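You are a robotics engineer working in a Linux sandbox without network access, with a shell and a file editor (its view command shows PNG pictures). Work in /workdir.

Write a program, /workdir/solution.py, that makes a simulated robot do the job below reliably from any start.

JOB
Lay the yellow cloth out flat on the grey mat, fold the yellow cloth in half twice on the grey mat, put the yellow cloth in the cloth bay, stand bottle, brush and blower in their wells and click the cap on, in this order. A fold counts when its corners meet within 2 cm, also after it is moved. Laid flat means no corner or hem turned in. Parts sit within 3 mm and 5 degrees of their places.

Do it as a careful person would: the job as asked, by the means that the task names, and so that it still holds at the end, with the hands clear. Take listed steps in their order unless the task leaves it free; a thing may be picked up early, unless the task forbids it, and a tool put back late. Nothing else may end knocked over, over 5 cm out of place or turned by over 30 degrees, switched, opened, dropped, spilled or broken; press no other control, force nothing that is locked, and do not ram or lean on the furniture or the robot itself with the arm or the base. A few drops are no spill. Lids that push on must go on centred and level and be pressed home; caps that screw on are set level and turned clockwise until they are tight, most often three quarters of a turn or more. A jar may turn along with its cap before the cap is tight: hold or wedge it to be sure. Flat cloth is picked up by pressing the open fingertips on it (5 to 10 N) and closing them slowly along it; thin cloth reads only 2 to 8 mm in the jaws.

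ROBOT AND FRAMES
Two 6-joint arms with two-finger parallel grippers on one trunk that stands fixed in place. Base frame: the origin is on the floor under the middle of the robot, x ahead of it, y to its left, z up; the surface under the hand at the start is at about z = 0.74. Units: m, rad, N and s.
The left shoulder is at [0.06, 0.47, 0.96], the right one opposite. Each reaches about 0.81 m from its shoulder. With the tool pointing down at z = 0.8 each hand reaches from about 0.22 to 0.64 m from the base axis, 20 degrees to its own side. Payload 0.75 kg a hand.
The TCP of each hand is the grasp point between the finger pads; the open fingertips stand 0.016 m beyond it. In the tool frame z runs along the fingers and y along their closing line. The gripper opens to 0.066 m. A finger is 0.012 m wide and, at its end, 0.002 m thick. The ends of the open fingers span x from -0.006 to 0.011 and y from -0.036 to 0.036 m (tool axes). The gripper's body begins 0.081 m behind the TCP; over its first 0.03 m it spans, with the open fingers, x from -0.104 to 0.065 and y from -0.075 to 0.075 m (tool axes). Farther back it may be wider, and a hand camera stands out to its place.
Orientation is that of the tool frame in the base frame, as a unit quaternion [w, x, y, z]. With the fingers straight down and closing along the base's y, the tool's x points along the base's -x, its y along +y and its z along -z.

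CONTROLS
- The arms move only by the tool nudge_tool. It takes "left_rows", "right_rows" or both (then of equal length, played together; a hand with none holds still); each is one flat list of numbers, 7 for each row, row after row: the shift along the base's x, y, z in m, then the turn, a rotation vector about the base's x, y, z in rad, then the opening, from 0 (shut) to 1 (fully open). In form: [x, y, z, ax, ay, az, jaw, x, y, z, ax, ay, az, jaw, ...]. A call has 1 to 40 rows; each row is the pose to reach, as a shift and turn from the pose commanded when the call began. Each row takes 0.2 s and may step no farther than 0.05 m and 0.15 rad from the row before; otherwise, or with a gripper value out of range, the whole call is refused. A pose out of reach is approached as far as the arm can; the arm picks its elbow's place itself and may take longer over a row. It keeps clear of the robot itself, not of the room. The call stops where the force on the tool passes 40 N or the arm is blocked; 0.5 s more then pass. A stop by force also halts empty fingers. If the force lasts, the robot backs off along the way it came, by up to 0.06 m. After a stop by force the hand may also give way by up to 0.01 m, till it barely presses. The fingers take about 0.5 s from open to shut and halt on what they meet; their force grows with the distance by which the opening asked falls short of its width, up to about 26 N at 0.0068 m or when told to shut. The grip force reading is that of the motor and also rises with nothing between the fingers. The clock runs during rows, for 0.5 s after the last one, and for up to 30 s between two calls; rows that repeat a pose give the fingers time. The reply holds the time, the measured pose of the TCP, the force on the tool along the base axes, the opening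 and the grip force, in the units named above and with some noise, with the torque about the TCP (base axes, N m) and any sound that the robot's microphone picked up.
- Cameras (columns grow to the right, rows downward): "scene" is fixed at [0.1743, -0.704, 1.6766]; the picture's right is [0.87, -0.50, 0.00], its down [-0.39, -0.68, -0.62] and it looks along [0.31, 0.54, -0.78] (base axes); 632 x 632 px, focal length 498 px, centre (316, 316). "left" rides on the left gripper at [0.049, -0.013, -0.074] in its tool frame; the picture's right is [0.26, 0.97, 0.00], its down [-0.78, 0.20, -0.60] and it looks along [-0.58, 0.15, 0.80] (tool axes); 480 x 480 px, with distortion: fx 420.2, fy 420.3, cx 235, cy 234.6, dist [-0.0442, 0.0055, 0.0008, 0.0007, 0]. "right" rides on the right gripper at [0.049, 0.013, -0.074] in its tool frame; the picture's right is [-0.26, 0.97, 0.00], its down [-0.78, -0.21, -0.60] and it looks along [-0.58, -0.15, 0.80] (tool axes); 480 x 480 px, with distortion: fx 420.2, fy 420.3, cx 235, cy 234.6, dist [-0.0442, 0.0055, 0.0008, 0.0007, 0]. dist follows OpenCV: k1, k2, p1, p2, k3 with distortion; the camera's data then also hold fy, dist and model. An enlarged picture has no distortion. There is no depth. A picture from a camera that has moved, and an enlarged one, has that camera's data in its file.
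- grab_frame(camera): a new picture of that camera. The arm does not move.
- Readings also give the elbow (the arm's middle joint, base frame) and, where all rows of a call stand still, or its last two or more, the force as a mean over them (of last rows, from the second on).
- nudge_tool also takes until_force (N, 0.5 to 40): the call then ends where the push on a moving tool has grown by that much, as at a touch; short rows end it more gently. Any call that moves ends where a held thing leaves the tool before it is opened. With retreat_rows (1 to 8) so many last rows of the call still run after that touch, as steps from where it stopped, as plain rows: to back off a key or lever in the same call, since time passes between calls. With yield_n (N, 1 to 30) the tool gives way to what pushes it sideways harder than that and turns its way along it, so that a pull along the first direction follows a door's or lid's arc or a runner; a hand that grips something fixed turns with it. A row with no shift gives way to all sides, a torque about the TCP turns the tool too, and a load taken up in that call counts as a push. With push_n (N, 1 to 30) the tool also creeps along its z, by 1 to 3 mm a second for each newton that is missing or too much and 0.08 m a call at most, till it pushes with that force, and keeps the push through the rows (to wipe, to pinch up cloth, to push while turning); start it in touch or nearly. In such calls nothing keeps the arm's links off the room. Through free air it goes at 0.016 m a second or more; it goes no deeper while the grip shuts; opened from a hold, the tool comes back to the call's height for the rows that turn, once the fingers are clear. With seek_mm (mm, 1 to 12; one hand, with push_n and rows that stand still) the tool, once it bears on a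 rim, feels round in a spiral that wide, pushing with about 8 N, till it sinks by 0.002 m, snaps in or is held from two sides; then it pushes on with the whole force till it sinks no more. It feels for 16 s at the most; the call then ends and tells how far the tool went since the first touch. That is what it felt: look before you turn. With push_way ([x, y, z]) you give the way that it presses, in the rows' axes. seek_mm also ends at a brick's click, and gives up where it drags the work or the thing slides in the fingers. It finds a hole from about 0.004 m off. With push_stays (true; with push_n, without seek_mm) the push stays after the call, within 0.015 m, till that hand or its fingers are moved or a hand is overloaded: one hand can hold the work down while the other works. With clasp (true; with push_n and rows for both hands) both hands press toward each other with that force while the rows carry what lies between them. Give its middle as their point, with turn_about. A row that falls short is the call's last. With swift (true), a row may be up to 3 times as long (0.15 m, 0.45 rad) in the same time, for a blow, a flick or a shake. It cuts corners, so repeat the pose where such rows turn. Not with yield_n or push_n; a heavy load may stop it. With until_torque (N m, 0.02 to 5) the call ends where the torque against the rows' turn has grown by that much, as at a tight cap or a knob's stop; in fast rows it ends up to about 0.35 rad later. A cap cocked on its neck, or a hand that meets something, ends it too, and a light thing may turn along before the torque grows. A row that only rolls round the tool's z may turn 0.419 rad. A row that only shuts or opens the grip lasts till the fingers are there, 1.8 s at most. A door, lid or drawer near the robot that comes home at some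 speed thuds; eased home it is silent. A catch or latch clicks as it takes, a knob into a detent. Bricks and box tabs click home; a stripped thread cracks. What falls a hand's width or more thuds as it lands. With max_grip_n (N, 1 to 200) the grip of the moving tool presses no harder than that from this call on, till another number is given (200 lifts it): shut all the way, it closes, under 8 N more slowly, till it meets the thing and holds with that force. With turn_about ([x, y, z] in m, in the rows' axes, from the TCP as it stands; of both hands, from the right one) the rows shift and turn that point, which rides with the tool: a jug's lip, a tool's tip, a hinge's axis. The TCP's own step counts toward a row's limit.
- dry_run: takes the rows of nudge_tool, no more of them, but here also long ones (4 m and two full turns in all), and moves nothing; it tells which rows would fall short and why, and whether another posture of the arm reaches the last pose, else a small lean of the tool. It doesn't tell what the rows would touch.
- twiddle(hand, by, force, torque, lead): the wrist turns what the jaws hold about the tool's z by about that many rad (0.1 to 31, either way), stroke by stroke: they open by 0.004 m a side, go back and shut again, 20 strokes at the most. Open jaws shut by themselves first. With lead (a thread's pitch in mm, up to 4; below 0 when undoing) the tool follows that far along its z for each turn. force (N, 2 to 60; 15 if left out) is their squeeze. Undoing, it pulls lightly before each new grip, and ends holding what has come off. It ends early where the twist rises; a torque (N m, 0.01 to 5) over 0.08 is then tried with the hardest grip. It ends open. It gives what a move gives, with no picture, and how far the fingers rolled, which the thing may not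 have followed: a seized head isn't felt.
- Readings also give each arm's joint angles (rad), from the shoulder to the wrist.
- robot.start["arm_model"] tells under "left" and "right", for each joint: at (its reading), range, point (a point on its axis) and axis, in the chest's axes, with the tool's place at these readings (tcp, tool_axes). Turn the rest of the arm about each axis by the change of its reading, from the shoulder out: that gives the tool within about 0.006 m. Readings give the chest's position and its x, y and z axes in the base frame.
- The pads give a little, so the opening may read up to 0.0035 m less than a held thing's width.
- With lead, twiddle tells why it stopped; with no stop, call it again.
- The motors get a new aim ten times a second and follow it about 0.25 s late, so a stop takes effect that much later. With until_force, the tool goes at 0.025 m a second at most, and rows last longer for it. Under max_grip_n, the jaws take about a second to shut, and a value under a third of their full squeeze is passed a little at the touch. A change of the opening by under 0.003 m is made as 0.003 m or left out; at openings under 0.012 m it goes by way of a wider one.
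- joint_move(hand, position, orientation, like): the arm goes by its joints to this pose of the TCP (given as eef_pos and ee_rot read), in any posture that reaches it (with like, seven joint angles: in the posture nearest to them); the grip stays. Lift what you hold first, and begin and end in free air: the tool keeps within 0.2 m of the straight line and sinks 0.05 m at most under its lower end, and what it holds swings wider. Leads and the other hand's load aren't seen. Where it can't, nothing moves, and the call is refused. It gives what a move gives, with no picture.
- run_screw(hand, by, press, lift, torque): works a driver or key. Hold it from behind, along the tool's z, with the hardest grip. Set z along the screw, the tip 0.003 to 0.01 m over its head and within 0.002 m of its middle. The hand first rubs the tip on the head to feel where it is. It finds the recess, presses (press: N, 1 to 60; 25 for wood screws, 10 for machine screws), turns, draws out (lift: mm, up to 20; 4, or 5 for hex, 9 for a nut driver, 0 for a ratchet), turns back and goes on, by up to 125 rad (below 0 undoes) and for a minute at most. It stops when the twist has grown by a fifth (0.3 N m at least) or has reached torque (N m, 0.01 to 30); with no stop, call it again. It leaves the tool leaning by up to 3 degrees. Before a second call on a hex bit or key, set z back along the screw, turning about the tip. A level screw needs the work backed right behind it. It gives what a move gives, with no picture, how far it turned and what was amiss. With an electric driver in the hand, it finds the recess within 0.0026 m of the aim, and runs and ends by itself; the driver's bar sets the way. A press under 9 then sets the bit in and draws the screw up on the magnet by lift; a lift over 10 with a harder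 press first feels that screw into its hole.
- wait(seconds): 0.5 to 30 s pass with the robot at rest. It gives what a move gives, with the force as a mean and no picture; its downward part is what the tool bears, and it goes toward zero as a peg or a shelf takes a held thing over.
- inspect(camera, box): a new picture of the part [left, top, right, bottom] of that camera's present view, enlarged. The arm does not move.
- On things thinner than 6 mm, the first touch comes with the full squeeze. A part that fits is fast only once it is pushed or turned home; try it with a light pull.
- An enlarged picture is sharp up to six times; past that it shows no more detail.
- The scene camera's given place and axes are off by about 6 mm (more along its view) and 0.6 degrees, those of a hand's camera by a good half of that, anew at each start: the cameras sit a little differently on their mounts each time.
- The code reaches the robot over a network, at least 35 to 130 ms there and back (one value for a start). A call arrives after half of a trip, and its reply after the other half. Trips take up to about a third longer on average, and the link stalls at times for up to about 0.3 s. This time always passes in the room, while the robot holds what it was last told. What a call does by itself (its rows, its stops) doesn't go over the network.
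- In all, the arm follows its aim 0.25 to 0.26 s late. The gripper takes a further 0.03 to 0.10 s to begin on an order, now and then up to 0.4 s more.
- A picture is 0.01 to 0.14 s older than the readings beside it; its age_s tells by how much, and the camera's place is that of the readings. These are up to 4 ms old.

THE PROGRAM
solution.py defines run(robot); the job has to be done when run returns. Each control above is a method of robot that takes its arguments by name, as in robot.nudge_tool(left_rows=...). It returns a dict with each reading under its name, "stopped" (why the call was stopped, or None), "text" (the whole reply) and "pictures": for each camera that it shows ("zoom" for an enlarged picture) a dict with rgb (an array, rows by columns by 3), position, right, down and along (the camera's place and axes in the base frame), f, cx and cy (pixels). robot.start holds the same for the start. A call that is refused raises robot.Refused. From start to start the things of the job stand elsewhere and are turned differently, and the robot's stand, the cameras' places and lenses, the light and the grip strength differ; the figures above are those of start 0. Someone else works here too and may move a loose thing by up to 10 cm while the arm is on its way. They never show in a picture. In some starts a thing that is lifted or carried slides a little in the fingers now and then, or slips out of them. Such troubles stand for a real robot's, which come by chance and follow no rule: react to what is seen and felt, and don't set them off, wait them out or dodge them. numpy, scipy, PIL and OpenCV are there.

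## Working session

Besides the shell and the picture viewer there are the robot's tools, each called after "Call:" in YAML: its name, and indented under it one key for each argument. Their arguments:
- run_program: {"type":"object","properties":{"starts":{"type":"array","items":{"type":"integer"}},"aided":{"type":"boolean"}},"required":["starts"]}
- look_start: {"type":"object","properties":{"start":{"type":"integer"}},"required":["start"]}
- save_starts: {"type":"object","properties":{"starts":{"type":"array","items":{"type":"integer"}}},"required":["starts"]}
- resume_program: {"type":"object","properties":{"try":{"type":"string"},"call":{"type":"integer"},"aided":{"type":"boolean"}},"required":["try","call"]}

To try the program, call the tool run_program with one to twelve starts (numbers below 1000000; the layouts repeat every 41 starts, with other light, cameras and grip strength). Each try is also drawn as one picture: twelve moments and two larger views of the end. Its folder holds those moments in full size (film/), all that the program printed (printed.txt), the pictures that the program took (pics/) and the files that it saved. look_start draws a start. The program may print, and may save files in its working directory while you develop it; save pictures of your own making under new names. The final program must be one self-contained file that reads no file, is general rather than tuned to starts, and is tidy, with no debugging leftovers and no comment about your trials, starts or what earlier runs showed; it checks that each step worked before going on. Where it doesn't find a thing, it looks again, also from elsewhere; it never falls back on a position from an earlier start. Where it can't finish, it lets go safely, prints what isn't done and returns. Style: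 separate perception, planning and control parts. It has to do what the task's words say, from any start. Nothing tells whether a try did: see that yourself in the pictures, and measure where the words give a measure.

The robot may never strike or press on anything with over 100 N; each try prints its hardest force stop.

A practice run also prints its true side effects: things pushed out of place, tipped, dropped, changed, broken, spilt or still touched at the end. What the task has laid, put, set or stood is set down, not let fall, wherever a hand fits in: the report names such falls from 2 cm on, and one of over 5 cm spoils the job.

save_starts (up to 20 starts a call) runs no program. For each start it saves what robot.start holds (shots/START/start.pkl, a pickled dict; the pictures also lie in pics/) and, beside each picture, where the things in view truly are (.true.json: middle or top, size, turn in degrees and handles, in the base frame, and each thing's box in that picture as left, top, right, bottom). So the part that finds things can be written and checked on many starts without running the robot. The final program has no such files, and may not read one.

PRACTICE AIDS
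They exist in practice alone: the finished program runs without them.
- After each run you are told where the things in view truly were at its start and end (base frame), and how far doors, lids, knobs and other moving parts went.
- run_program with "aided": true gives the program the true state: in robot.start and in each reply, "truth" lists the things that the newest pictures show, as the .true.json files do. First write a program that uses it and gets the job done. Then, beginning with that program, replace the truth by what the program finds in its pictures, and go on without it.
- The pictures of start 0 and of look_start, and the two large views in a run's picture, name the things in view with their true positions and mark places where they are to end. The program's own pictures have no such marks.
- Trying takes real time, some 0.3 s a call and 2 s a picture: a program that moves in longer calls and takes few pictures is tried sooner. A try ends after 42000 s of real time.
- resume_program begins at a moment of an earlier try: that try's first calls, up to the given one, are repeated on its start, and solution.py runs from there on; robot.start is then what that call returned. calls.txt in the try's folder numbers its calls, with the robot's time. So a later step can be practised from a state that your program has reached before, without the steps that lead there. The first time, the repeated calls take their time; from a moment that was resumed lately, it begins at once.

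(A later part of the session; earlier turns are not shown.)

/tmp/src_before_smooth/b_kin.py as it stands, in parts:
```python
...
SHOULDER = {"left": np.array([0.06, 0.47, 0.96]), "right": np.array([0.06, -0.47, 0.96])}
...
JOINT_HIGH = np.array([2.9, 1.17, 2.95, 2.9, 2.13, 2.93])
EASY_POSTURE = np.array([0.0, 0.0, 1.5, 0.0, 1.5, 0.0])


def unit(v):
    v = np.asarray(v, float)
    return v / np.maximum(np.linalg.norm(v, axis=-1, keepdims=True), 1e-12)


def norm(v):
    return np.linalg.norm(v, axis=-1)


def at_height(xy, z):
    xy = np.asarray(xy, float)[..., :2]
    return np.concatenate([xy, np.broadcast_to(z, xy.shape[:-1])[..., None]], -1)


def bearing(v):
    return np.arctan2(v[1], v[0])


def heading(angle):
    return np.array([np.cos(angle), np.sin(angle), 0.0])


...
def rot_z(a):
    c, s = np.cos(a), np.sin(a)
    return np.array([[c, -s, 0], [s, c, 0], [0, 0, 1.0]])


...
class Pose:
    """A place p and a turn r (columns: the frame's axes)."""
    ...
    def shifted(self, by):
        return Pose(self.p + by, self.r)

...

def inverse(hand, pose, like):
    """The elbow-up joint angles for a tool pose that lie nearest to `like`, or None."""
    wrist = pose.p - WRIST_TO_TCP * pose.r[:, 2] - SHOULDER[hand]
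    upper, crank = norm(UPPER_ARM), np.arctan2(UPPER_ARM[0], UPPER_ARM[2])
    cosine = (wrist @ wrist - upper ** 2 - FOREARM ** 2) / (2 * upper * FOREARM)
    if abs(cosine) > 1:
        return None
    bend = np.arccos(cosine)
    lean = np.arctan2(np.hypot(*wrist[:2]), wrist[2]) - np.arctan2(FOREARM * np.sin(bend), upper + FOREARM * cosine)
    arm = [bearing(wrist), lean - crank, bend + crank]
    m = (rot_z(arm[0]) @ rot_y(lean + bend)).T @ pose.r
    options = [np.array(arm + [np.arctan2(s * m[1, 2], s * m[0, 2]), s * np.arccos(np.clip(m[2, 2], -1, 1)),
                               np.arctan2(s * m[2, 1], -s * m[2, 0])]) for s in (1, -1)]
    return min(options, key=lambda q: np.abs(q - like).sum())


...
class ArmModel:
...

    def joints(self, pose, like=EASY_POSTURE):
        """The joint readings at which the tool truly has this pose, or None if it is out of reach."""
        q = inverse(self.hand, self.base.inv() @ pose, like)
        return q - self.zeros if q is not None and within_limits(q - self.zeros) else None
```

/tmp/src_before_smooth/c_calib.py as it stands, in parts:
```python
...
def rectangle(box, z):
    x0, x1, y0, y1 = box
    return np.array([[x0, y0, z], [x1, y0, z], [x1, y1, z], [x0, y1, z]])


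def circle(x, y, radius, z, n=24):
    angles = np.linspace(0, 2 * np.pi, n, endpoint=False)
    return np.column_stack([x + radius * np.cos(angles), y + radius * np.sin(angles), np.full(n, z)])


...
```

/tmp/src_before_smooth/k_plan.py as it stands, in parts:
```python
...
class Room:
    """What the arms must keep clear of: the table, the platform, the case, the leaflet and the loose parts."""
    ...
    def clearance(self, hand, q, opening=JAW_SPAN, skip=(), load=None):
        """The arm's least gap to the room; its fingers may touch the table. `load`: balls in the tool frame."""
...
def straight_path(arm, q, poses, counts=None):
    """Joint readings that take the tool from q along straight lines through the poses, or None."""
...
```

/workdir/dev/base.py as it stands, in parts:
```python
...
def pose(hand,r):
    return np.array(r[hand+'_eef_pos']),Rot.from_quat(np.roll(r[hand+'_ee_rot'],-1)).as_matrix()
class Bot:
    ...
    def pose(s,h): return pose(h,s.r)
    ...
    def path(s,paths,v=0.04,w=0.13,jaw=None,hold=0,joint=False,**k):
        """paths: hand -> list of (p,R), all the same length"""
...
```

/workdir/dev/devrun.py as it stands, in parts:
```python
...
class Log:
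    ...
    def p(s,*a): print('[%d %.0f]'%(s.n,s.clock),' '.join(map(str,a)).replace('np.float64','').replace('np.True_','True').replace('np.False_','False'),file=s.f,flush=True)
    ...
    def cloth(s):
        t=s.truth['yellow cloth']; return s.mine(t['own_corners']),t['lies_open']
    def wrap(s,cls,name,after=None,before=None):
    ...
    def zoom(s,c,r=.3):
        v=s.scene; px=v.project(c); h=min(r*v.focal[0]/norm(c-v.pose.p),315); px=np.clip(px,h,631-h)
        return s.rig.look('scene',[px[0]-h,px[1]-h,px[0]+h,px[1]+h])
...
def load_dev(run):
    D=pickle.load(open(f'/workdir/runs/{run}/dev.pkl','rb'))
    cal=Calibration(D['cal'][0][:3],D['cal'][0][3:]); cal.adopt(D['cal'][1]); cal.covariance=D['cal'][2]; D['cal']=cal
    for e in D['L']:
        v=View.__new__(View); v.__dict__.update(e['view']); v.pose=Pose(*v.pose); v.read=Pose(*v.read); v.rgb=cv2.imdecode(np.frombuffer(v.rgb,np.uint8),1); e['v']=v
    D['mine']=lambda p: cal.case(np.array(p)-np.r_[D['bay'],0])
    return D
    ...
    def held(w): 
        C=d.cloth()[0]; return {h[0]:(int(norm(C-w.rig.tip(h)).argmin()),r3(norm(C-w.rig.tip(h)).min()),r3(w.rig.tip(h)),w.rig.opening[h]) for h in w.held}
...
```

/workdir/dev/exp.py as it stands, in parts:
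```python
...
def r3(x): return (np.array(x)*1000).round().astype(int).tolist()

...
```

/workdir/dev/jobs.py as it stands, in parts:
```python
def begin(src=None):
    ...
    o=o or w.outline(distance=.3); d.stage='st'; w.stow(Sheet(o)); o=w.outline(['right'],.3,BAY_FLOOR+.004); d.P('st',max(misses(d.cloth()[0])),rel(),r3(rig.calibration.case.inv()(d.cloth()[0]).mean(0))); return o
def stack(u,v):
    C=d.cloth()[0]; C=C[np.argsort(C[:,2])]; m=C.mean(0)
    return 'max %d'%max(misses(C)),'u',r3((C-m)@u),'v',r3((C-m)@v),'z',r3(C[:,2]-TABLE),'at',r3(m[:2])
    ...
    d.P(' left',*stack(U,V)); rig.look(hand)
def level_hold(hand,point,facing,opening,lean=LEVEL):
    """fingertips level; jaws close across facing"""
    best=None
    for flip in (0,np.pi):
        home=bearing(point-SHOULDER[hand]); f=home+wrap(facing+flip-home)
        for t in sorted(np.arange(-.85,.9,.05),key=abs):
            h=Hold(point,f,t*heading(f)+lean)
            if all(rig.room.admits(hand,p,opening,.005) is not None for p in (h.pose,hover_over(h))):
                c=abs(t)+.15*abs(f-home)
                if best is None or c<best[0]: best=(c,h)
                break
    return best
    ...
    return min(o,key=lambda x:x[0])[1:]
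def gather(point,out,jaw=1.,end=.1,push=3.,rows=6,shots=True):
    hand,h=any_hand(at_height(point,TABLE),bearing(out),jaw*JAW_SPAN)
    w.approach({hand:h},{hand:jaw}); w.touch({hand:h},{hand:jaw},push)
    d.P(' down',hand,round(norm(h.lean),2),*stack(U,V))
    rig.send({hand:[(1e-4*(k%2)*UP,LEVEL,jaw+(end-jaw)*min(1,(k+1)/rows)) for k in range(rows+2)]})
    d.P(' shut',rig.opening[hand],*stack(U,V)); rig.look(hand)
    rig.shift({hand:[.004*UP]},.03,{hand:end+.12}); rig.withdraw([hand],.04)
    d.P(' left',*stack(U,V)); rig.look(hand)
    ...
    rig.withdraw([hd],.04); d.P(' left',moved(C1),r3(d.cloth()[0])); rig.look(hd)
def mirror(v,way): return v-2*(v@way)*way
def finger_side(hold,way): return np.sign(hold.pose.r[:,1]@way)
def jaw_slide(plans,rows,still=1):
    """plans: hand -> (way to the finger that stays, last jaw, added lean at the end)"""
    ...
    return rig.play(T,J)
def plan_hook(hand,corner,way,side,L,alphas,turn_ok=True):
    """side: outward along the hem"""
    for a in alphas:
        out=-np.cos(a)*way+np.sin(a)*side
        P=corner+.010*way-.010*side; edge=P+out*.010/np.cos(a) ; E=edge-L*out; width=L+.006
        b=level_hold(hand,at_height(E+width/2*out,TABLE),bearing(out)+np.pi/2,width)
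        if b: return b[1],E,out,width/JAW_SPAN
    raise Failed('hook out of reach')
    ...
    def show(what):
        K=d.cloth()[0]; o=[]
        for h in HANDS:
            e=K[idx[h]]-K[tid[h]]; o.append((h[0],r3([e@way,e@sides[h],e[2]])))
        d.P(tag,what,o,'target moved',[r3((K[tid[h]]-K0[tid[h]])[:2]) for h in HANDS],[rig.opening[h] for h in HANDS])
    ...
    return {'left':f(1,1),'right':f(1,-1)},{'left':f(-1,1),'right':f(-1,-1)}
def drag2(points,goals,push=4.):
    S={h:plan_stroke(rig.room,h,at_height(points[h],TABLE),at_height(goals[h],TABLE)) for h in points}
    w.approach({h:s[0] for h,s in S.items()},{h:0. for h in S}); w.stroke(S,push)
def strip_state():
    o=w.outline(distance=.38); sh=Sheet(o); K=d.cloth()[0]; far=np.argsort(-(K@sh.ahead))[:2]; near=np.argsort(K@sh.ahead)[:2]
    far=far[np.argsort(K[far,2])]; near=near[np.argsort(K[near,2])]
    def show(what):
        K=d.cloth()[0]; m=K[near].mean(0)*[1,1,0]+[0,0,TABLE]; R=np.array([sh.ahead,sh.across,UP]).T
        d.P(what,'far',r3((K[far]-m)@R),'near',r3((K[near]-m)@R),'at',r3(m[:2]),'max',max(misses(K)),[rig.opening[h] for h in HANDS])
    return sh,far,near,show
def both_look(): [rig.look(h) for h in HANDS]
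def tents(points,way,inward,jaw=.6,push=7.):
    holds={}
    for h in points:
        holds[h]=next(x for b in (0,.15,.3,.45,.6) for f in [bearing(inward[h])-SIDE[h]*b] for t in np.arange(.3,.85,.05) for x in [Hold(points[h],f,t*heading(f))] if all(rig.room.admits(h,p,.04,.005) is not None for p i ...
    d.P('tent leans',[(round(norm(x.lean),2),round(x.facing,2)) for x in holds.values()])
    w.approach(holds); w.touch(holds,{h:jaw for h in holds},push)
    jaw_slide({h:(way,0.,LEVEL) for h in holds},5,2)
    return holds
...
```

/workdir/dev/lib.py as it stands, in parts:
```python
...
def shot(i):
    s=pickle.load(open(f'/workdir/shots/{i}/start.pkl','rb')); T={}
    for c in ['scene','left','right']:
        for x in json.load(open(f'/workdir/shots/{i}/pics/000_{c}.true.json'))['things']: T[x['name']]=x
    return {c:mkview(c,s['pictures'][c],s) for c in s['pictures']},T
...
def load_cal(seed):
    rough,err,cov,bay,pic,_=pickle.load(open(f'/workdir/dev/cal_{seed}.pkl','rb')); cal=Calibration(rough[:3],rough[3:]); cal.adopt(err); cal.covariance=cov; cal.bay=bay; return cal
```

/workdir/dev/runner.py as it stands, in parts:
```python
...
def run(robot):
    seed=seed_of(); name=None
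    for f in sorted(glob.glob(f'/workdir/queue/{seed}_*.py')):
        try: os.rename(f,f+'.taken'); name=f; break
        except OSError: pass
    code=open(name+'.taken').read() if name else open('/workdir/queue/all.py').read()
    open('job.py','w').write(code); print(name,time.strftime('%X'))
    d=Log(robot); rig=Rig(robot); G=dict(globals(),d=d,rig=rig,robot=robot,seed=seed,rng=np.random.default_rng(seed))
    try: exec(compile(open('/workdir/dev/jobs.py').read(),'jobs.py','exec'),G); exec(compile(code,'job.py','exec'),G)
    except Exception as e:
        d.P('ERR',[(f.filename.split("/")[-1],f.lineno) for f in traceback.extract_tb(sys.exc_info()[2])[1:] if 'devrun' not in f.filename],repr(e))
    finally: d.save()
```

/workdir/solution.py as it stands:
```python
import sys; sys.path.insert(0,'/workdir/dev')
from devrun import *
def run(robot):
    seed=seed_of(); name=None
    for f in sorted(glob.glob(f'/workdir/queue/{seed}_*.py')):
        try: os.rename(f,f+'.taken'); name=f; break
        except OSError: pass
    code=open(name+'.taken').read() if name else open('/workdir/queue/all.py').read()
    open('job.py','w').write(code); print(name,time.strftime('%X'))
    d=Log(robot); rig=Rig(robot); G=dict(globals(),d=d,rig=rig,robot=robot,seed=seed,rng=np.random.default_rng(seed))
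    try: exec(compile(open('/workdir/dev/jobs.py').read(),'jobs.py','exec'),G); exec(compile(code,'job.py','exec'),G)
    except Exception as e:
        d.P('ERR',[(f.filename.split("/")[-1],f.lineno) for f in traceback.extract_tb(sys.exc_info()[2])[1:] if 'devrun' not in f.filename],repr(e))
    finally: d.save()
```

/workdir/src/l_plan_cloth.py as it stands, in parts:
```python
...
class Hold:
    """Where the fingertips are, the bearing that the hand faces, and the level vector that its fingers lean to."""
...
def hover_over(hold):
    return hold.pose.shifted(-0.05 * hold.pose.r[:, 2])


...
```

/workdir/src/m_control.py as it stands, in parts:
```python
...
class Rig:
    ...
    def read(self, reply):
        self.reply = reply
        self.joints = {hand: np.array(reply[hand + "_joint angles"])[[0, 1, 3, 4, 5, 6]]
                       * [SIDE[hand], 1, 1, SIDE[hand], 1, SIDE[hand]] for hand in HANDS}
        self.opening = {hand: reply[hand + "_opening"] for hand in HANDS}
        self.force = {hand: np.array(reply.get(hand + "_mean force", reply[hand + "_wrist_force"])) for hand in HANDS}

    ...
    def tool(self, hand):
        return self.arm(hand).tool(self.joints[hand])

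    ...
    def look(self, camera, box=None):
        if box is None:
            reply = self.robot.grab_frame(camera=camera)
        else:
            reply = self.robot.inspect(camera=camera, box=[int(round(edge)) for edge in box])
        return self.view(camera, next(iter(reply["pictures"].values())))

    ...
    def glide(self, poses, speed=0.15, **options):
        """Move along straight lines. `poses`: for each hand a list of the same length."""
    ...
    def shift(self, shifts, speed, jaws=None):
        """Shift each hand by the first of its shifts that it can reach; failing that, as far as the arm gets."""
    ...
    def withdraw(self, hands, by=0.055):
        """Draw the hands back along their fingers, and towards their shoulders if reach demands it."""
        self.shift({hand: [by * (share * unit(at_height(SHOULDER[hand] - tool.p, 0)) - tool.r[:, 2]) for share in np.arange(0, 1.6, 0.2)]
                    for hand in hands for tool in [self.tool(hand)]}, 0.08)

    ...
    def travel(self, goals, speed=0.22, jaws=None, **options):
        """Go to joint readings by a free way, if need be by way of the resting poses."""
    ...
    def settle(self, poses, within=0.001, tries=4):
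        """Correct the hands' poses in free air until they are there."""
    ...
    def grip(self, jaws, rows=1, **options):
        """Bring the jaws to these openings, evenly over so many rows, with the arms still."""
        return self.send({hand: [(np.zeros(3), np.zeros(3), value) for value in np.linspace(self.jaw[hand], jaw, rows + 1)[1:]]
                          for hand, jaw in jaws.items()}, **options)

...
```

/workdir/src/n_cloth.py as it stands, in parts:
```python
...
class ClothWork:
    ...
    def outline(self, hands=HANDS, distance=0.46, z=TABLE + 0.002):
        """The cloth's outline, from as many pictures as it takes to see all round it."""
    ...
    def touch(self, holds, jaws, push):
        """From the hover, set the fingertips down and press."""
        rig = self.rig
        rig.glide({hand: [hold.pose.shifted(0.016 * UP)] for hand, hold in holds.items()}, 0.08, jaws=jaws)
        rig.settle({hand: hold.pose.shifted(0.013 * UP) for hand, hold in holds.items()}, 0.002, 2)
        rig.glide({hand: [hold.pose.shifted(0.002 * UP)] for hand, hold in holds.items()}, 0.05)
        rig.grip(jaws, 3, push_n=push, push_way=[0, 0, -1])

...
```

```bash
cd /workdir; cat runs/039_start2/log.txt | cut -c1-260 | head; cat dev/mock.py; cat > /tmp/a.py <<'E'
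import sys; sys.path.insert(0,'/workdir/dev')
from devrun import *
D=load_dev('039_start2'); cal=D['cal']; print(cal.mat.p,np.degrees(bearing(cal.mat.r[:,0])),cal.case.p,np.degrees(bearing(cal.case.r[:,0])),D['leaflet'][0])
e=D['events'][0]; P=e['points']; print(r3(e['C']))
im=np.full((500,500,3),255,np.uint8); f=lambda p:np.round(np.stack([250-p[...,1]*1000,700-p[...,0]*1000],-1)).astype(np.int32)
cv2.polylines(im,[f(cal.mat(rectangle((-.2,.2,-.2,.2),0)))],1,(100,100,100)); cv2.polylines(im,[f(P)],1,(0,150,200))
for c in e['C']: cv2.circle(im,tuple(f(c)),3,(0,0,255))
cv2.imwrite('/tmp/s.png',im)
for i in range(41):
    V,T=shot(i)
    if i==0: print(T.keys())
E
python /tmp/a.py
```

```text
[6 176] outline area 0.45 ([[593, 26, 741], [585, 37, 745], [280, 97, 749], [281, 87, 741]], 0.5) [((0.62), 3, 135), ((1.0), 0, 138), ((1.0), 0, 2), ((0.81), 3, 3)]
[6 176]    sheet [302, 142, 323, 142] ragged 17 blunt [2, 1, 5, 6] true sides [14, 311, 13, 318]
[6 176] picks [(0.8, -1.14), (0.8, 1.5)]
[13 191] hooked far [[281, -65, 1], [279, -55, 8]] near [[1, -4, 1], [-1, 4, 9]] at [287, 90] max 290 [0.0023, 0.002]
[14 192] lifted far [[276, -64, 1], [274, -55, 8]] near [[1, -4, 1], [-1, 4, 9]] at [287, 90] max 285 [0.0023, 0.0023]
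[16 192] carry raised Failed('a pose is out of reach')
[16 192] ERR [('job.py', 10), ('jobs.py', 195), ('n_cloth.py', 97), ('m_control.py', 120)] Failed('a pose is out of reach')
"""kinematic stand-in for the robot: python mock.py START [file]"""
import sys,os,runpy; from copy import deepcopy; sys.path.insert(0,'/workdir/dev')
from lib import *
class Mock:
    class Refused(Exception): pass
    def __init__(s,seed):
        s.start=pickle.load(open(f'/workdir/shots/{seed}/start.pkl','rb')); V,s.T=shot(seed)
        s.start['truth']=list(s.T.values()); s.r={k:v for k,v in s.start.items() if k!='pictures'}
        s.q=rd_joints(s.start); s.held={}; s.t=0; s.n=0
        for h in HANDS: s.r[h+'_opening']=.066
    def reply(s,pics=None):
        r=dict(s.r); r['clock']=s.t; r['stopped']=None; r['pictures']=pics or {}; r['truth']=deepcopy(list(s.T.values())); s.n+=1
        for h in HANDS:
            q=s.q[h]*[SIDE[h],1,1,SIDE[h],1,SIDE[h]]; r[h+'_joint angles']=list(np.insert(q,2,0))
        return r
    def nudge_tool(s,**k):
        n=0
        for h in HANDS:
            if h+'_rows' not in k: continue
            rows=np.array(k[h+'_rows']).reshape(-1,7); assert 1<=len(rows)<=40; assert n in (0,len(rows)); n=len(rows)
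            P0=forward(h,s.q[h]); last=P0
            for row in rows:
                P=Pose(P0.p+row[:3],rot_exp(row[3:6])@P0.r); g=last.gap(P); assert g[0]<=.0505 and g[1]<=.151,('row too long',g); last=P
                q=inverse(h,P,s.q[h])
                if q is not None: s.q[h]=q
                else: print('mock: out of reach',h,P.p)
            C=s.T['yellow cloth']['own_corners']; tip=forward(h,s.q[h])(TIP)
            if rows[-1,6]<.02 and h not in s.held: s.held[h]=int(norm(np.array(C)-tip).argmin())
            if rows[-1,6]>.1: s.held.pop(h,None)
            if h in s.held: C[s.held[h]]=list(tip)
            s.r[h+'_opening']=max(.066*rows[-1,6],.003)
        s.t+=n*.2+.5
        return s.reply()
    def wait(s,seconds): s.t+=seconds; return s.reply()
    def grab_frame(s,camera):
        p=dict(s.start['pictures'][camera]); 
        if camera!='scene':
            P=forward(camera,s.q[camera])@CAMERA_MOUNT[camera]; p.update(position=P.p,right=P.r[:,0],down=P.r[:,1],along=P.r[:,2],rgb=p['rgb']*0+90)
            v=View(camera,p,s.q,None)
            if getattr(s,"rig",None): v.pose=s.rig.calibration.camera_pose(v)
            img=np.ascontiguousarray(p['rgb']); C=np.array(s.poly if getattr(s,'poly',None) is not None else s.T['yellow cloth']['own_corners']); C=at_height(C,TABLE); C=C[np.argsort([bearing(c-C.mean(0)) for c in C])]
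            pts=np.vstack([np.linspace(a,b,12) for a,b in zip(C,np.roll(C,-1,0))]); fill(img,v.project(pts),(200,170,30)); p['rgb']=img
        return s.reply({camera:p})
    def inspect(s,camera,box): return Mock.grab_frame(s,camera)
if __name__=='__main__':
    import traceback
    for seed in sys.argv[1].split(','):
        d=f'/tmp/mock_start{seed}'; os.makedirs(d,exist_ok=True); os.chdir(d); m=Mock(int(seed)); os.environ['MOCK']='1'
        print('== start',seed)
        try: runpy.run_path(sys.argv[2] if len(sys.argv)>2 else '/workdir/solution.py')['run'](m)
        except Exception: print([(f.filename.split("/")[-1],f.lineno) for f in traceback.extract_tb(sys.exc_info()[2])[1:]],repr(sys.exc_info()[1]))
        print('sim',round(m.t),'calls',m.n)
[ 0.4915 -0.1228  0.    ] 0.03814723047501533 [ 0.4792 -0.4731  0.    ] 0.0024341899004526116 [0.76 0.   0.  ]
[[593, 26, 741], [585, 37, 745], [280, 97, 749], [281, 87, 741]]
dict_keys(['yellow cloth', 'cloth bay', 'screen cleaner bottle', 'red vent brush', 'black dust blower', 'blue spray cap', 'cleaning board', 'blue cleaning case'])
```

View /tmp/s.png

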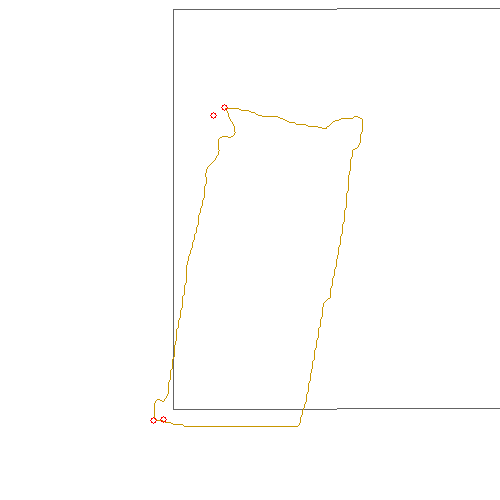

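```bash
cd /workdir; rm queue/2_a.py.taken; python - <<'E'
import re
s=open('dev/jobs.py').read()
a=s.index('def stack(u,v)'); b=s.index('def level_hold'); s=s[:a]+s[b:]
a=s.index('def gather('); b=s.index('def mirror('); s=s[:a]+s[b:]
a=s.index('def plan_hook('); b=s.index('def drag2('); s=s[:a]+s[b:]
a=s.index('def tents('); s=s[:a]
s+='''
def clamp_hold(low,azimuth,facing,opening,lean=.8):
    """low: the lower fingertip's lowest edge"""
    up=np.cos(lean)*azimuth+np.sin(lean)*UP
    return Hold(low+up*(opening/2+.002),facing,lean*azimuth)
def face_hold(hand,edge,inward,way,by,z,opening,beta,lean=.8):
    az=np.cos(beta)*inward-np.sin(beta)*way; cam=np.cos(beta)*way+np.sin(beta)*inward
    home=bearing(edge-SHOULDER[hand])
    return clamp_hold(at_height(edge+by*inward,TABLE+z),az,bearing(az)+wrap(bearing(-cam)-bearing(az)),opening,lean)
def scoop(hand,edge,inward,way,opening=.03,depth=.012,push=3.,beta=.35,lean=.8,come=True):
    H=lambda by,z=0.: face_hold(hand,edge,inward,way,by,z,opening,beta,lean); jaw=opening/JAW_SPAN
    if come: rig.travel({hand:rig.arm(hand).joints(H(-.025,.035).pose)},hold=1,jaws={hand:jaw})
    rig.look(hand)
    w.touch({hand:H(-.012)},{hand:jaw},push)
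    rig.glide({hand:[H(depth).at(at_height(H(depth).tip,rig.tip(hand)[2])).pose]},.03,push_n=push,push_way=[0,0,-1],hold=1); rig.look(hand)
    d.P(' scoop',hand,'short by',r3(H(depth).tip-rig.tip(hand)))
    jaw_slide({hand:(-inward,0.,LEVEL)},4,2); w.held[hand]=0.; rig.look(hand)
def arch(hand,point,way,toward,width=.05,gather=.012,push=6.,tilt=.4):
    h=Hold(at_height(point,TABLE),bearing(toward),tilt*toward)
    return h
def flip_poses(first,ends,way,n=16,more=.3,apex=.5,power=1.3):
    """first, ends: holds by hand; the roll is in their facings"""
    P={h:[] for h in first}
    for t in np.arange(1,n+1)/n:
        a=np.pi*t; s=.5-.5*np.sign(np.cos(a))*abs(np.cos(a))**(2/power); z=np.sin(a)**(2/power) if t<1 else 0.
        r=.5+.5*np.sign(2*t-1)*abs(2*t-1)**1.3
        for h in first:
            A,B=first[h],ends[h]; az=bearing(A.lean)+s*wrap(bearing(B.lean)-bearing(A.lean)); lean=norm(A.lean)+t*(norm(B.lean)-norm(A.lean))+more*z
            rel=(A.facing-bearing(A.lean)); rel=wrap(rel)
            P[h].append(Hold(A.tip+s*(B.tip-A.tip)+(apex*z*norm(B.tip-A.tip)+.006*np.sin(a))*UP,az+rel*(1-2*r),lean*heading(az)).pose)
    return P
'''
open('dev/jobs.py','w').write(s)
E
cat > /tmp/a.py <<'E'
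import sys; sys.path.insert(0,'/workdir/dev')
from devrun import *
exec(open('/workdir/dev/jobs.py').read())
cal=load_cal(2); room=Room(cal); room.leaflet=Pose([.76,0,0],rot_z(np.radians(-5)))
way=AHEAD; inward={'left':-LEFTWARD,'right':LEFTWARD}
for x0,yl in ((.29,.02),(.25,.02),(.32,.02),(.29,.07)):
  for beta in (.2,.45):
    E={'left':np.array([x0+.029,yl,TABLE]),'right':np.array([x0+.02,yl-.15,TABLE])}
    first={h:face_hold(h,E[h],inward[h],way,.012,0,.003,beta) for h in HANDS}
    ends={h:Hold(first[h].tip+(.31-2*(E[h][0]-x0))*way+.012*UP,0,mirror(first[h].lean,way)) for h in HANDS}
    P=flip_poses(first,ends,way)
    for h in HANDS:
        q=cal.arm[h].joints(first[h].pose); path=None if q is None else straight_path(cal.arm[h],q,P[h])
        if path is None: print(x0,yl,beta,h,'none',q,[cal.arm[h].joints(p) is not None for p in P[h]]); continue
        print(x0,yl,beta,h,path[0][3:].round(1),path[len(path)//2][3:].round(1),path[-1][3:].round(1),'minbend %.2f'%path[:,4].min(),'clear',r3(np.array([room.clearance(h,q,.003) for q in path])[[0,3,6,-6,-3,-1]]),r3(min(room.clearance(h,q,.003) for q in path)))
E
python /tmp/a.py
```

```text
0.29 0.02 0.2 left none [-0.8581  0.7664  1.754   1.7174 -0.6089  0.6611] [True, True, True, True, True, True, True, True, True, True, True, True, True, True, True, False]
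0.29 0.02 0.2 right none [0.6219 0.6205 2.1183 1.5776 0.7291 2.1387] [True, True, True, True, True, True, True, True, True, True, True, True, True, True, True, True]
0.29 0.02 0.45 left none [-0.8155  0.8335  1.5944 -1.1408  0.8285 -2.5498] [True, True, True, True, True, True, True, True, True, True, True, True, True, True, True, True]
0.29 0.02 0.45 right none [0.5896 0.6743 1.9707 1.2513 0.8664 2.2396] [True, True, True, True, True, True, True, True, True, True, True, True, True, True, True, True]
0.25 0.02 0.2 left none [-0.9327  0.7198  1.8695  1.5553 -0.5666  0.782 ] [True, True, True, True, True, True, True, True, True, True, True, True, True, True, True, True]
0.25 0.02 0.2 right none [0.6972 0.5805 2.2404 1.7474 0.7086 2.0085] [True, True, True, True, True, True, True, True, True, True, True, True, True, True, True, True]
0.25 0.02 0.45 left none [-0.8819  0.7778  1.7263 -1.2516  0.765  -2.4665] [True, True, True, True, True, True, True, True, True, True, True, True, True, True, True, True]
0.25 0.02 0.45 right none [0.6542 0.6257 2.1034 1.3773 0.8164 2.1394] [True, True, True, True, True, True, True, True, True, True, True, True, True, True, True, True]
0.32 0.02 0.2 left none [-0.808   0.8074  1.6559  1.8272 -0.6474  0.5742] [True, True, True, True, True, True, True, True, True, True, True, True, True, False, False, False]
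0.32 0.02 0.2 right none [0.574  0.6564 2.0183 1.4633 0.7535 2.2333] [True, True, True, True, True, True, True, True, True, True, True, True, True, True, True, True]
0.32 0.02 0.45 left none [-0.7708  0.8825  1.4818 -1.0669  0.882  -2.6112] [True, True, True, True, True, True, True, True, True, True, True, True, True, True, True, False]
0.32 0.02 0.45 right none [0.548  0.7166 1.862  1.17   0.9103 2.3103] [True, True, True, True, True, True, True, True, True, True, True, True, True, True, True, True]
0.29 0.07 0.2 left none [-0.7718  0.7033  1.9126  1.6579 -0.649   0.8259] [True, True, True, True, True, True, True, True, True, True, True, True, True, True, True, True]
0.29 0.07 0.2 right none [ 0.7301  0.6669  1.9901 -1.5663 -0.6478 -0.8739] [True, True, True, True, True, True, True, True, True, True, True, True, True, True, True, True]
0.29 0.07 0.45 left none [-0.7326  0.7645  1.7593 -1.1752  0.8422 -2.4029] [True, True, True, True, True, True, True, True, True, True, True, True, True, True, True, True]
0.29 0.07 0.45 right none [0.6909 0.7253 1.8402 1.255  0.8423 2.3636] [True, True, True, True, True, True, True, True, True, True, True, True, True, True, True, True]
```

```bash
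cd /workdir; cat > /tmp/a.py <<'E'
import sys; sys.path.insert(0,'/workdir/dev')
from devrun import *
exec(open('/workdir/dev/jobs.py').read())
cal=load_cal(2); room=Room(cal); room.leaflet=Pose([.76,0,0],rot_z(np.radians(-5)))
way=AHEAD; inward={'left':-LEFTWARD,'right':LEFTWARD}
for x0,yl in ((.29,.02),):
  for beta in (.45,):
    E={'left':np.array([x0+.029,yl,TABLE]),'right':np.array([x0+.02,yl-.15,TABLE])}
    first={h:face_hold(h,E[h],inward[h],way,.012,0,.003,beta) for h in HANDS}
    ends={h:Hold(first[h].tip+(.31-2*(E[h][0]-x0))*way+.012*UP,0,mirror(first[h].lean,way)) for h in HANDS}
    P=flip_poses(first,ends,way)
    for h in HANDS:
        q=cal.arm[h].joints(first[h].pose); print(h,q.round(2),first[h].pose.r[:,0].round(2))
        for p in P[h]:
            q=inverse(h,p,q); print('   ',q.round(2),p.r[:,0].round(2),p.r[:,2].round(2),r3(p(TIP)))
E
python /tmp/a.py
```

```text
left [-0.82  0.83  1.59 -1.14  0.83 -2.55] [ 0.9  -0.43 -0.  ]
    [-0.78  0.8   1.62 -1.2   0.84 -2.82] [ 0.95 -0.26 -0.18] [-0.31 -0.67 -0.68] [322, 6, 754]
    [-0.75  0.77  1.62 -1.24  0.86 -3.07] [ 0.93 -0.06 -0.36] [-0.3  -0.7  -0.65] [332, 6, 774]
    [-0.72  0.73  1.62 -1.29  0.88  2.97] [ 0.84  0.13 -0.52] [-0.26 -0.75 -0.6 ] [349, 6, 798]
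    [-0.69  0.7   1.62 -1.34  0.89  2.74] [ 0.69  0.28 -0.67] [-0.22 -0.8  -0.56] [370, 6, 823]
    [-0.66  0.68  1.6  -1.39  0.88  2.52] [ 0.5   0.38 -0.77] [-0.15 -0.84 -0.52] [393, 6, 846]
    [-0.64  0.66  1.58 -1.44  0.86  2.32] [ 0.3   0.44 -0.85] [-0.09 -0.87 -0.48] [415, 6, 864]
    [-0.63  0.66  1.56 -1.48  0.83  2.14] [ 0.12  0.45 -0.88] [-0.03 -0.89 -0.46] [434, 6, 876]
    [-0.62  0.66  1.55 -1.49  0.82  2.03] [-0.    0.45 -0.89] [ 0.   -0.89 -0.45] [444, 6, 881]
    [-0.62  0.67  1.53 -1.5   0.78  1.9 ] [-0.12  0.45 -0.88] [ 0.03 -0.89 -0.46] [454, 6, 877]
    [-0.61  0.7   1.49 -1.49  0.72  1.71] [-0.3   0.44 -0.85] [ 0.09 -0.87 -0.48] [473, 6, 867]
    [-0.61  0.75  1.43 -1.45  0.65  1.45] [-0.5   0.38 -0.77] [ 0.15 -0.84 -0.52] [495, 6, 851]
    [-0.62  0.81  1.35 -1.38  0.57  1.14] [-0.69  0.28 -0.67] [ 0.22 -0.8  -0.56] [518, 6, 830]
    [-0.62  0.89  1.26 -1.25  0.5   0.76] [-0.84  0.13 -0.52] [ 0.26 -0.75 -0.6 ] [539, 6, 807]
    [-0.62  0.96  1.16 -1.09  0.47  0.34] [-0.93 -0.06 -0.36] [ 0.3  -0.7  -0.65] [555, 6, 785]
    [-0.63  1.03  1.07 -0.94  0.46 -0.07] [-0.95 -0.26 -0.18] [ 0.31 -0.67 -0.68] [566, 6, 766]
    [-0.63  1.06  1.03 -0.87  0.46 -0.4 ] [-0.9  -0.43 -0.  ] [ 0.31 -0.65 -0.7 ] [570, 6, 755]
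right [0.59 0.67 1.97 1.25 0.87 2.24] [ 0.9   0.43 -0.  ]
    [0.59 0.65 1.97 1.25 0.87 2.52] [ 0.95  0.26 -0.18] [-0.31  0.67 -0.68] [313, -116, 755]
    [0.56 0.62 1.96 1.26 0.91 2.79] [ 0.93  0.06 -0.36] [-0.3   0.7  -0.65] [324, -116, 776]
    [0.52 0.58 1.95 1.28 0.96 3.06] [ 0.84 -0.13 -0.52] [-0.26  0.75 -0.6 ] [342, -116, 802]
    [ 0.48  0.54  1.92  1.32  0.99 -2.96] [ 0.69 -0.28 -0.67] [-0.22  0.8  -0.56] [365, -116, 829]
    [ 0.45  0.52  1.89  1.36  1.   -2.71] [ 0.5  -0.38 -0.77] [-0.15  0.84 -0.52] [389, -116, 853]
    [ 0.43  0.5   1.86  1.4   1.   -2.49] [ 0.3  -0.44 -0.85] [-0.09  0.87 -0.48] [413, -116, 872]
    [ 0.41  0.5   1.83  1.44  0.99 -2.3 ] [ 0.12 -0.45 -0.88] [-0.03  0.89 -0.46] [433, -116, 885]
    [ 0.4   0.5   1.81  1.45  0.97 -2.18] [-0.   -0.45 -0.89] [ 0.    0.89 -0.45] [444, -116, 890]
    [ 0.4   0.52  1.79  1.46  0.94 -2.06] [-0.12 -0.45 -0.88] [ 0.03  0.89 -0.46] [455, -116, 886]
    [ 0.4   0.55  1.75  1.47  0.88 -1.88] [-0.3  -0.44 -0.85] [ 0.09  0.87 -0.48] [475, -116, 875]
    [ 0.4   0.61  1.7   1.47  0.8  -1.65] [-0.5  -0.38 -0.77] [ 0.15  0.84 -0.52] [499, -116, 858]
    [ 0.41  0.67  1.63  1.45  0.71 -1.39] [-0.69 -0.28 -0.67] [ 0.22  0.8  -0.56] [523, -116, 836]
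    [ 0.42  0.74  1.54  1.41  0.63 -1.08] [-0.84 -0.13 -0.52] [ 0.26  0.75 -0.6 ] [546, -116, 811]
    [ 0.43  0.81  1.46  1.33  0.56 -0.75] [-0.93  0.06 -0.36] [ 0.3   0.7  -0.65] [563, -116, 787]
    [ 0.43  0.87  1.39  1.25  0.52 -0.4 ] [-0.95  0.26 -0.18] [ 0.31  0.67 -0.68] [575, -116, 766]
    [ 0.44  0.91  1.36  1.2   0.51 -0.1 ] [-0.9   0.43 -0.  ] [ 0.31  0.65 -0.7 ] [579, -116, 755]
```

```bash
cd /workdir; python - <<'E'
s=open('dev/jobs.py').read()
a=s.index('\ndef clamp_hold('); s=s[:a]
s+='''
def clamp(tip,az,lean,rel): return Hold(tip,az+rel,lean*heading(az))
def face(hand,edge,inward,way,by,z,opening,beta,lean=.8):
    """parameters of a clamp whose lower fingertip is `by` inside the edge"""
    a=np.cos(beta)*inward-np.sin(beta)*way; up=np.cos(lean)*a+np.sin(lean)*UP
    return at_height(edge+by*inward,TABLE+z)+up*(opening/2+.002),bearing(a),lean,np.sign(np.cross(inward,way)[2])*np.pi/2
def scoop(hand,edge,inward,way,opening=.03,depth=.012,push=3.,beta=.15,lean=.8,come=True):
    H=lambda by,z=0.: clamp(*face(hand,edge,inward,way,by,z,opening,beta,lean)); jaw=opening/JAW_SPAN
    if come: rig.travel({hand:rig.arm(hand).joints(H(-.025,.035).pose)},hold=1,jaws={hand:jaw})
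    rig.look(hand)
    w.touch({hand:H(-.012)},{hand:jaw},push)
    rig.glide({hand:[H(depth).at(at_height(H(depth).tip,rig.tip(hand)[2])).pose]},.03,push_n=push,push_way=[0,0,-1],hold=1); rig.look(hand)
    d.P(' scoop',hand,'short by',r3(H(depth).tip-rig.tip(hand)))
    jaw_slide({hand:(-inward,0.,LEVEL)},4,2); w.held[hand]=0.; rig.look(hand)
def flip_poses(A,B,n=16,more=.3,apex=.5,power=1.3):
    """A, B: clamp parameters"""
    P=[]
    for t in np.arange(1,n+1)/n:
        a=np.pi*t; s=.5-.5*np.sign(np.cos(a))*abs(np.cos(a))**(2/power); z=abs(np.sin(a))**(2/power)
        r=.5+.5*np.sign(2*t-1)*abs(2*t-1)**1.3
        P.append(clamp(A[0]+s*(B[0]-A[0])+(apex*z*norm(B[0]-A[0])+.006*np.sin(a))*UP,A[1]+s*wrap(B[1]-A[1]),A[2]+t*(B[2]-A[2])+more*z,A[3]+r*(B[3]-A[3])).pose)
    return P
def plan_flip(room,hand,q,A,tip,inward,way,beta0,**kw):
    arm=room.calibration.arm[hand]
    for c,beta,lean,short in sorted((abs(b-beta0)+.5*abs(l-.85)+.8*s,b,l,s) for b in np.arange(-.1,.65,.1) for l in (.75,.85,.95) for s in np.arange(0,.75,.1)):
        B=(tip,bearing(np.cos(beta)*inward+np.sin(beta)*way),lean,A[3]+np.sign(A[3])*(np.pi-short)); end=clamp(*B).pose
        qe=arm.joints(end)
        if qe is None or abs(qe[5])>2.85 or arm.joints(end.shifted(.012*unit(at_height(end.p-SHOULDER[hand],0)))) is None: continue
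        P=flip_poses(A,B,**kw); path=straight_path(arm,q,P)
        if path is not None and min(room.clearance(hand,x,.003) for x in path[::2])>0.: return P,B,(round(beta,2),lean,round(short,2)),path
    return None
'''
open('dev/jobs.py','w').write(s)
s=open('src/b_kin.py').read()
s=s.replace('''def inverse(hand, pose, like):
    """The elbow-up joint angles for a tool pose that lie nearest to `like`, or None."""''','''def inverse(hand, pose, like=None):
    """The elbow-up joint angles for a tool pose, or None: those nearest to `like`, else those with the wrist bent down."""''')
s=s.replace("    return min(options, key=lambda q: np.abs(q - like).sum())","    return options[0] if like is None else min(options, key=lambda q: np.abs(q - like).sum())")
s=s.replace("def joints(self, pose, like=EASY_POSTURE)","def joints(self, pose, like=None)").replace("EASY_POSTURE = np.array([0.0, 0.0, 1.5, 0.0, 1.5, 0.0])\n","")
open('src/b_kin.py','w').write(s)
E
grep -n EASY_POSTURE -r src dev/*.py
cat > /tmp/a.py <<'E'
import sys; sys.path.insert(0,'/workdir/dev')
from devrun import *
exec(open('/workdir/dev/jobs.py').read())
cal=load_cal(2); room=Room(cal); room.leaflet=Pose([.76,0,0],rot_z(np.radians(-5)))
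way=AHEAD; inward={'left':-LEFTWARD,'right':LEFTWARD}
for x0,yl in ((.29,.02),(.25,.02),(.31,.02),(.29,.07)):
  for beta in (.15,):
    E={'left':np.array([x0+.029,yl,TABLE]),'right':np.array([x0+.02,yl-.15,TABLE])}
    for h in HANDS:
        A=face(h,E[h],inward[h],way,.012,0,.003,beta); q=cal.arm[h].joints(clamp(*A).pose)
        r=plan_flip(room,h,q,A,A[0]+(.31-2*(E[h][0]-x0))*way+.012*UP,inward[h],way,beta)
        if r is None: print(x0,yl,h,'none',q); continue
        path=r[3]
        print(x0,yl,h,r[2],path[0][3:].round(1),path[len(path)//2][3:].round(1),path[-1][3:].round(1),'minbend %.2f'%path[:,4].min(),'clear',r3(np.array([room.clearance(h,q,.003) for q in path])[[0,3,6,-6,-3,-1]]),r[0][7].r[:,0].round(1))
E
python /tmp/a.py
```

```text
0.29 0.02 left (np.float64(0.3), 0.95, np.float64(0.2)) [-1.5  0.6  0.7] [-1.7  0.8 -0.7] [-1.3  0.6 -2.8] minbend 0.57 clear [7, 12, 18, 19, 8, 2] [-0.1 -0.4  0.9]
0.29 0.02 right (np.float64(0.1), 0.95, np.float64(0.0)) [ 1.6  0.7 -1. ] [1.5 1.1 0.8] [1.2 0.9 2.8] minbend 0.71 clear [7, 12, 20, 13, 6, 2] [-0.   0.4  0.9]
0.25 0.02 left (np.float64(0.1), 0.95, np.float64(0.0)) [-1.6  0.6  0.8] [-1.7  0.9 -0.9] [-1.3  0.7 -2.8] minbend 0.56 clear [7, 12, 19, 12, 6, 2] [-0.  -0.4  0.9]
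0.25 0.02 right (np.float64(0.1), 0.85, np.float64(0.0)) [ 1.8  0.7 -1.1] [1.6 1.  0.8] [1.2 0.8 2.7] minbend 0.69 clear [7, 13, 20, 24, 17, 14] [-0.   0.4  0.9]
0.31 0.02 left (np.float64(0.5), 0.95, np.float64(0.3)) [-1.4  0.6  0.6] [-1.7  0.7 -0.7] [-1.3  0.4 -2.8] minbend 0.38 clear [7, 13, 22, 21, 9, 3] [-0.1 -0.4  0.9]
0.31 0.02 right (np.float64(0.1), 0.95, np.float64(0.0)) [ 1.5  0.7 -0.9] [1.5 1.1 0.9] [1.2 0.9 2.8] minbend 0.72 clear [7, 12, 20, 13, 6, 2] [-0.   0.4  0.9]
0.29 0.07 left (np.float64(0.2), 0.95, np.float64(0.0)) [-1.5  0.6  0.8] [-1.6  0.9 -0.9] [-1.3  0.7 -2.8] minbend 0.65 clear [7, 12, 19, 12, 6, 2] [ 0.  -0.4  0.9]
0.29 0.07 right (np.float64(0.2), 0.95, np.float64(0.0)) [ 1.6  0.7 -0.9] [1.6 1.  0.9] [1.3 0.8 2.8] minbend 0.66 clear [7, 12, 20, 13, 6, 2] [0.  0.4 0.9]
```

```bash
cd /workdir; cat >> dev/jobs.py <<'E'
def facefold(sh,C,T,show,width=.05,gather=.014,inset=.04,push=6.,beta=.15,opening=.03,depth=.012,high=.012,stop=None,**kw):
    """C: moving corners by hand, T(): targets"""
    way=sh.ahead; inward={'left':-sh.across,'right':sh.across}
    tail={'left':width/2+.004,'right':.02}; E={h:at_height(C[h]+tail[h]*way,TABLE) for h in HANDS}
    helper=Hold(E['left']+inset*inward['left'],bearing(sh.across),.45*sh.across)
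    hover=clamp(*face('left',E['left'],inward['left'],way,-.025,.035,opening,beta)).pose
    rig.travel({'left':rig.arm('left').joints(hover),'right':rig.arm('right').joints(hover_over(helper))},hold=1,jaws={'left':opening/JAW_SPAN,'right':width/JAW_SPAN})
    w.touch({'right':helper},{'right':width/JAW_SPAN},push); show('pressed')
    rig.grip({'right':(width-gather)/JAW_SPAN},3); show('arched'); rig.look('right')
    scoop('left',E['left'],inward['left'],way,opening,depth,beta=beta,come=False); show('scooped')
    rig.shift({'right':[.006*UP]},.03); rig.grip({'right':width/JAW_SPAN}); rig.withdraw(['right']); 
    rig.shift({'left':[.008*UP]},.03); show('lifted'); rig.look('left')
    if stop=='left': return
    scoop('right',E['right'],inward['right'],way,.024,depth+.003,beta=beta); show('both')
    plans={}; t=T()
    for h in HANDS:
        H=Hold.of(h,rig.tool(h)); A=(H.tip,bearing(H.lean),norm(H.lean),wrap(H.facing-bearing(H.lean)))
        plans[h]=plan_flip(rig.room,h,rig.joints[h],A,at_height(t[h]-tail[h]*way+(depth-.002)*inward[h],TABLE+high),inward[h],way,beta,**kw)
    d.P('ends',[p and [float(x) for x in p[2]] for p in plans.values()])
    rig.glide({h:p[0][:8] for h,p in plans.items()},.1); show('top'); d.zoom(rig.tip('left')-.06*UP-.06*LEFTWARD,.17)
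    rig.glide({h:p[0][8:] for h,p in plans.items()},.1); rig.settle({h:p[0][-1] for h,p in plans.items()},.002,2); show('down'); both_look(); d.zoom(rig.tip('left')-.06*AHEAD-.06*LEFTWARD,.17)
    w.held={}; rig.grip({h:.15 for h in HANDS},2); show('opened')
    rig.shift({h:[-.03*heading(p[1][1])+.008*UP] for h,p in plans.items()},.04); show('out'); both_look(); rig.withdraw(HANDS,.04)
E
cat > queue/2_a.py <<'E'
begin(2); sh,far,near,show=strip_state(); show('strip'); K0=d.cloth()[0]; d.P(r3(sh.corners))
C={'left':sh.corners[3],'right':sh.corners[0]}
def T():
    s=at_height(d.cloth()[0][far[0]]-K0[far[0]],0); return {'left':sh.corners[2]+s,'right':sh.corners[1]+s}
facefold(sh,C,T,show)
w.middle=d.cloth()[0].mean(0)-.08*AHEAD-.08*LEFTWARD; w.outline(distance=.3); show('end')
E
```

```text
(no output)
```

Call:
resume_program:
  try: "023_start2"
  call: 90
  aided: true

```text
start 2: the program ran to its end; ended at 190 s after 38 calls; force stops 0; side effects: screen cloth is still touched; picture: runs/040_start2/film.png
truly, at the start (base frame, m): yellow cloth middle [0.498, 0.123, 0.76], its own corners [[0.409, 0.2, 0.75], [0.433, 0.126, 0.741], [0.521, 0.012, 0.742], [0.519, 0.205, 0.752]], 24% lying open; cloth bay top [0.473, -0.47, 0.752], turned -90.0 degrees; screen cleaner bottle middle [0.323, -0.343, 0.799], turned 158.0 degrees; red vent brush middle [0.329, -0.498, 0.79], turned -90.0 degrees; black dust blower middle [0.329, -0.565, 0.798], turned -90.0 degrees; blue spray cap middle [0.329, -0.44, 0.762], turned -90.0 degrees; cleaning board middle [0.467, -0.47, 0.744], turned -90.0 degrees; blue cleaning case middle [0.502, -0.47, 0.762], turned -90.0 degrees; white lead plug middle [0.596, -0.643, 0.752], turned 0.0 degrees
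truly, at the end (base frame, m): yellow cloth middle [0.453, -0.092, 0.744], its own corners [[0.618, -0.043, 0.741], [0.609, -0.034, 0.745], [0.3, -0.011, 0.757], [0.308, -0.015, 0.746]], 48% lying open; grey mat top [0.485, -0.12, 0.74], turned -90.0 degrees; cloth bay top [0.473, -0.47, 0.752], turned -90.0 degrees; screen cleaner bottle middle [0.323, -0.343, 0.799], turned 158.0 degrees; red vent brush middle [0.329, -0.498, 0.79], turned -90.0 degrees; black dust blower middle [0.329, -0.565, 0.798], turned -90.0 degrees; blue spray cap middle [0.329, -0.44, 0.762], turned -90.0 degrees; cleaning board middle [0.467, -0.47, 0.744], turned -90.0 degrees; blue cleaning case middle [0.502, -0.47, 0.762], turned -90.0 degrees
/workdir/queue/2_a.py 13:13:33
[152] strip far [[319, -14, 1], [310, -4, 5]] near [[1, -4, 1], [-1, 4, 9]] at [309, -20] max 321 [0.0659, 0.0655]
[152] [[306, -159, 740], [616, -177, 740], [627, -29, 740], [308, -9, 740]]
[163] pressed far [[319, -15, 1], [309, -6, 5]] near [[2, -4, 1], [-2, 4, 8]] at [310, -19] max 321 [0.03, 0.0499]
[165] arched far [[312, -10, 1], [303, 0, 5]] near [[3, -4, 1], [-3, 4, 5]] at [312, -21] max 315 [0.03, 0.0347]
[171]  scoop left short by [-3, -2, 1]
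[173] scooped far [[314, -8, 1], [304, 2, 5]] near [[3, -3, 4], [-3, 3, 17]] at [310, -23] max 317 [0.0023, 0.0347]
[178] lifted far [[314, -13, 1], [304, -4, 5]] near [[3, -1, 5], [-3, 1, 18]] at [309, -18] max 318 [0.0023, 0.0495]
[188]  scoop right short by [2, 1, -7]
[190] both far [[315, -16, 1], [306, -7, 5]] near [[4, -2, 6], [-4, 2, 17]] at [309, -15] max 320 [0.0023, 0.009]
[190] ends [None, [0.1, 0.85, 0.0]]
[190] ERR [('job.py', 5), ('jobs.py', 107)] TypeError("'NoneType' object is not subscriptable")
real 322
```

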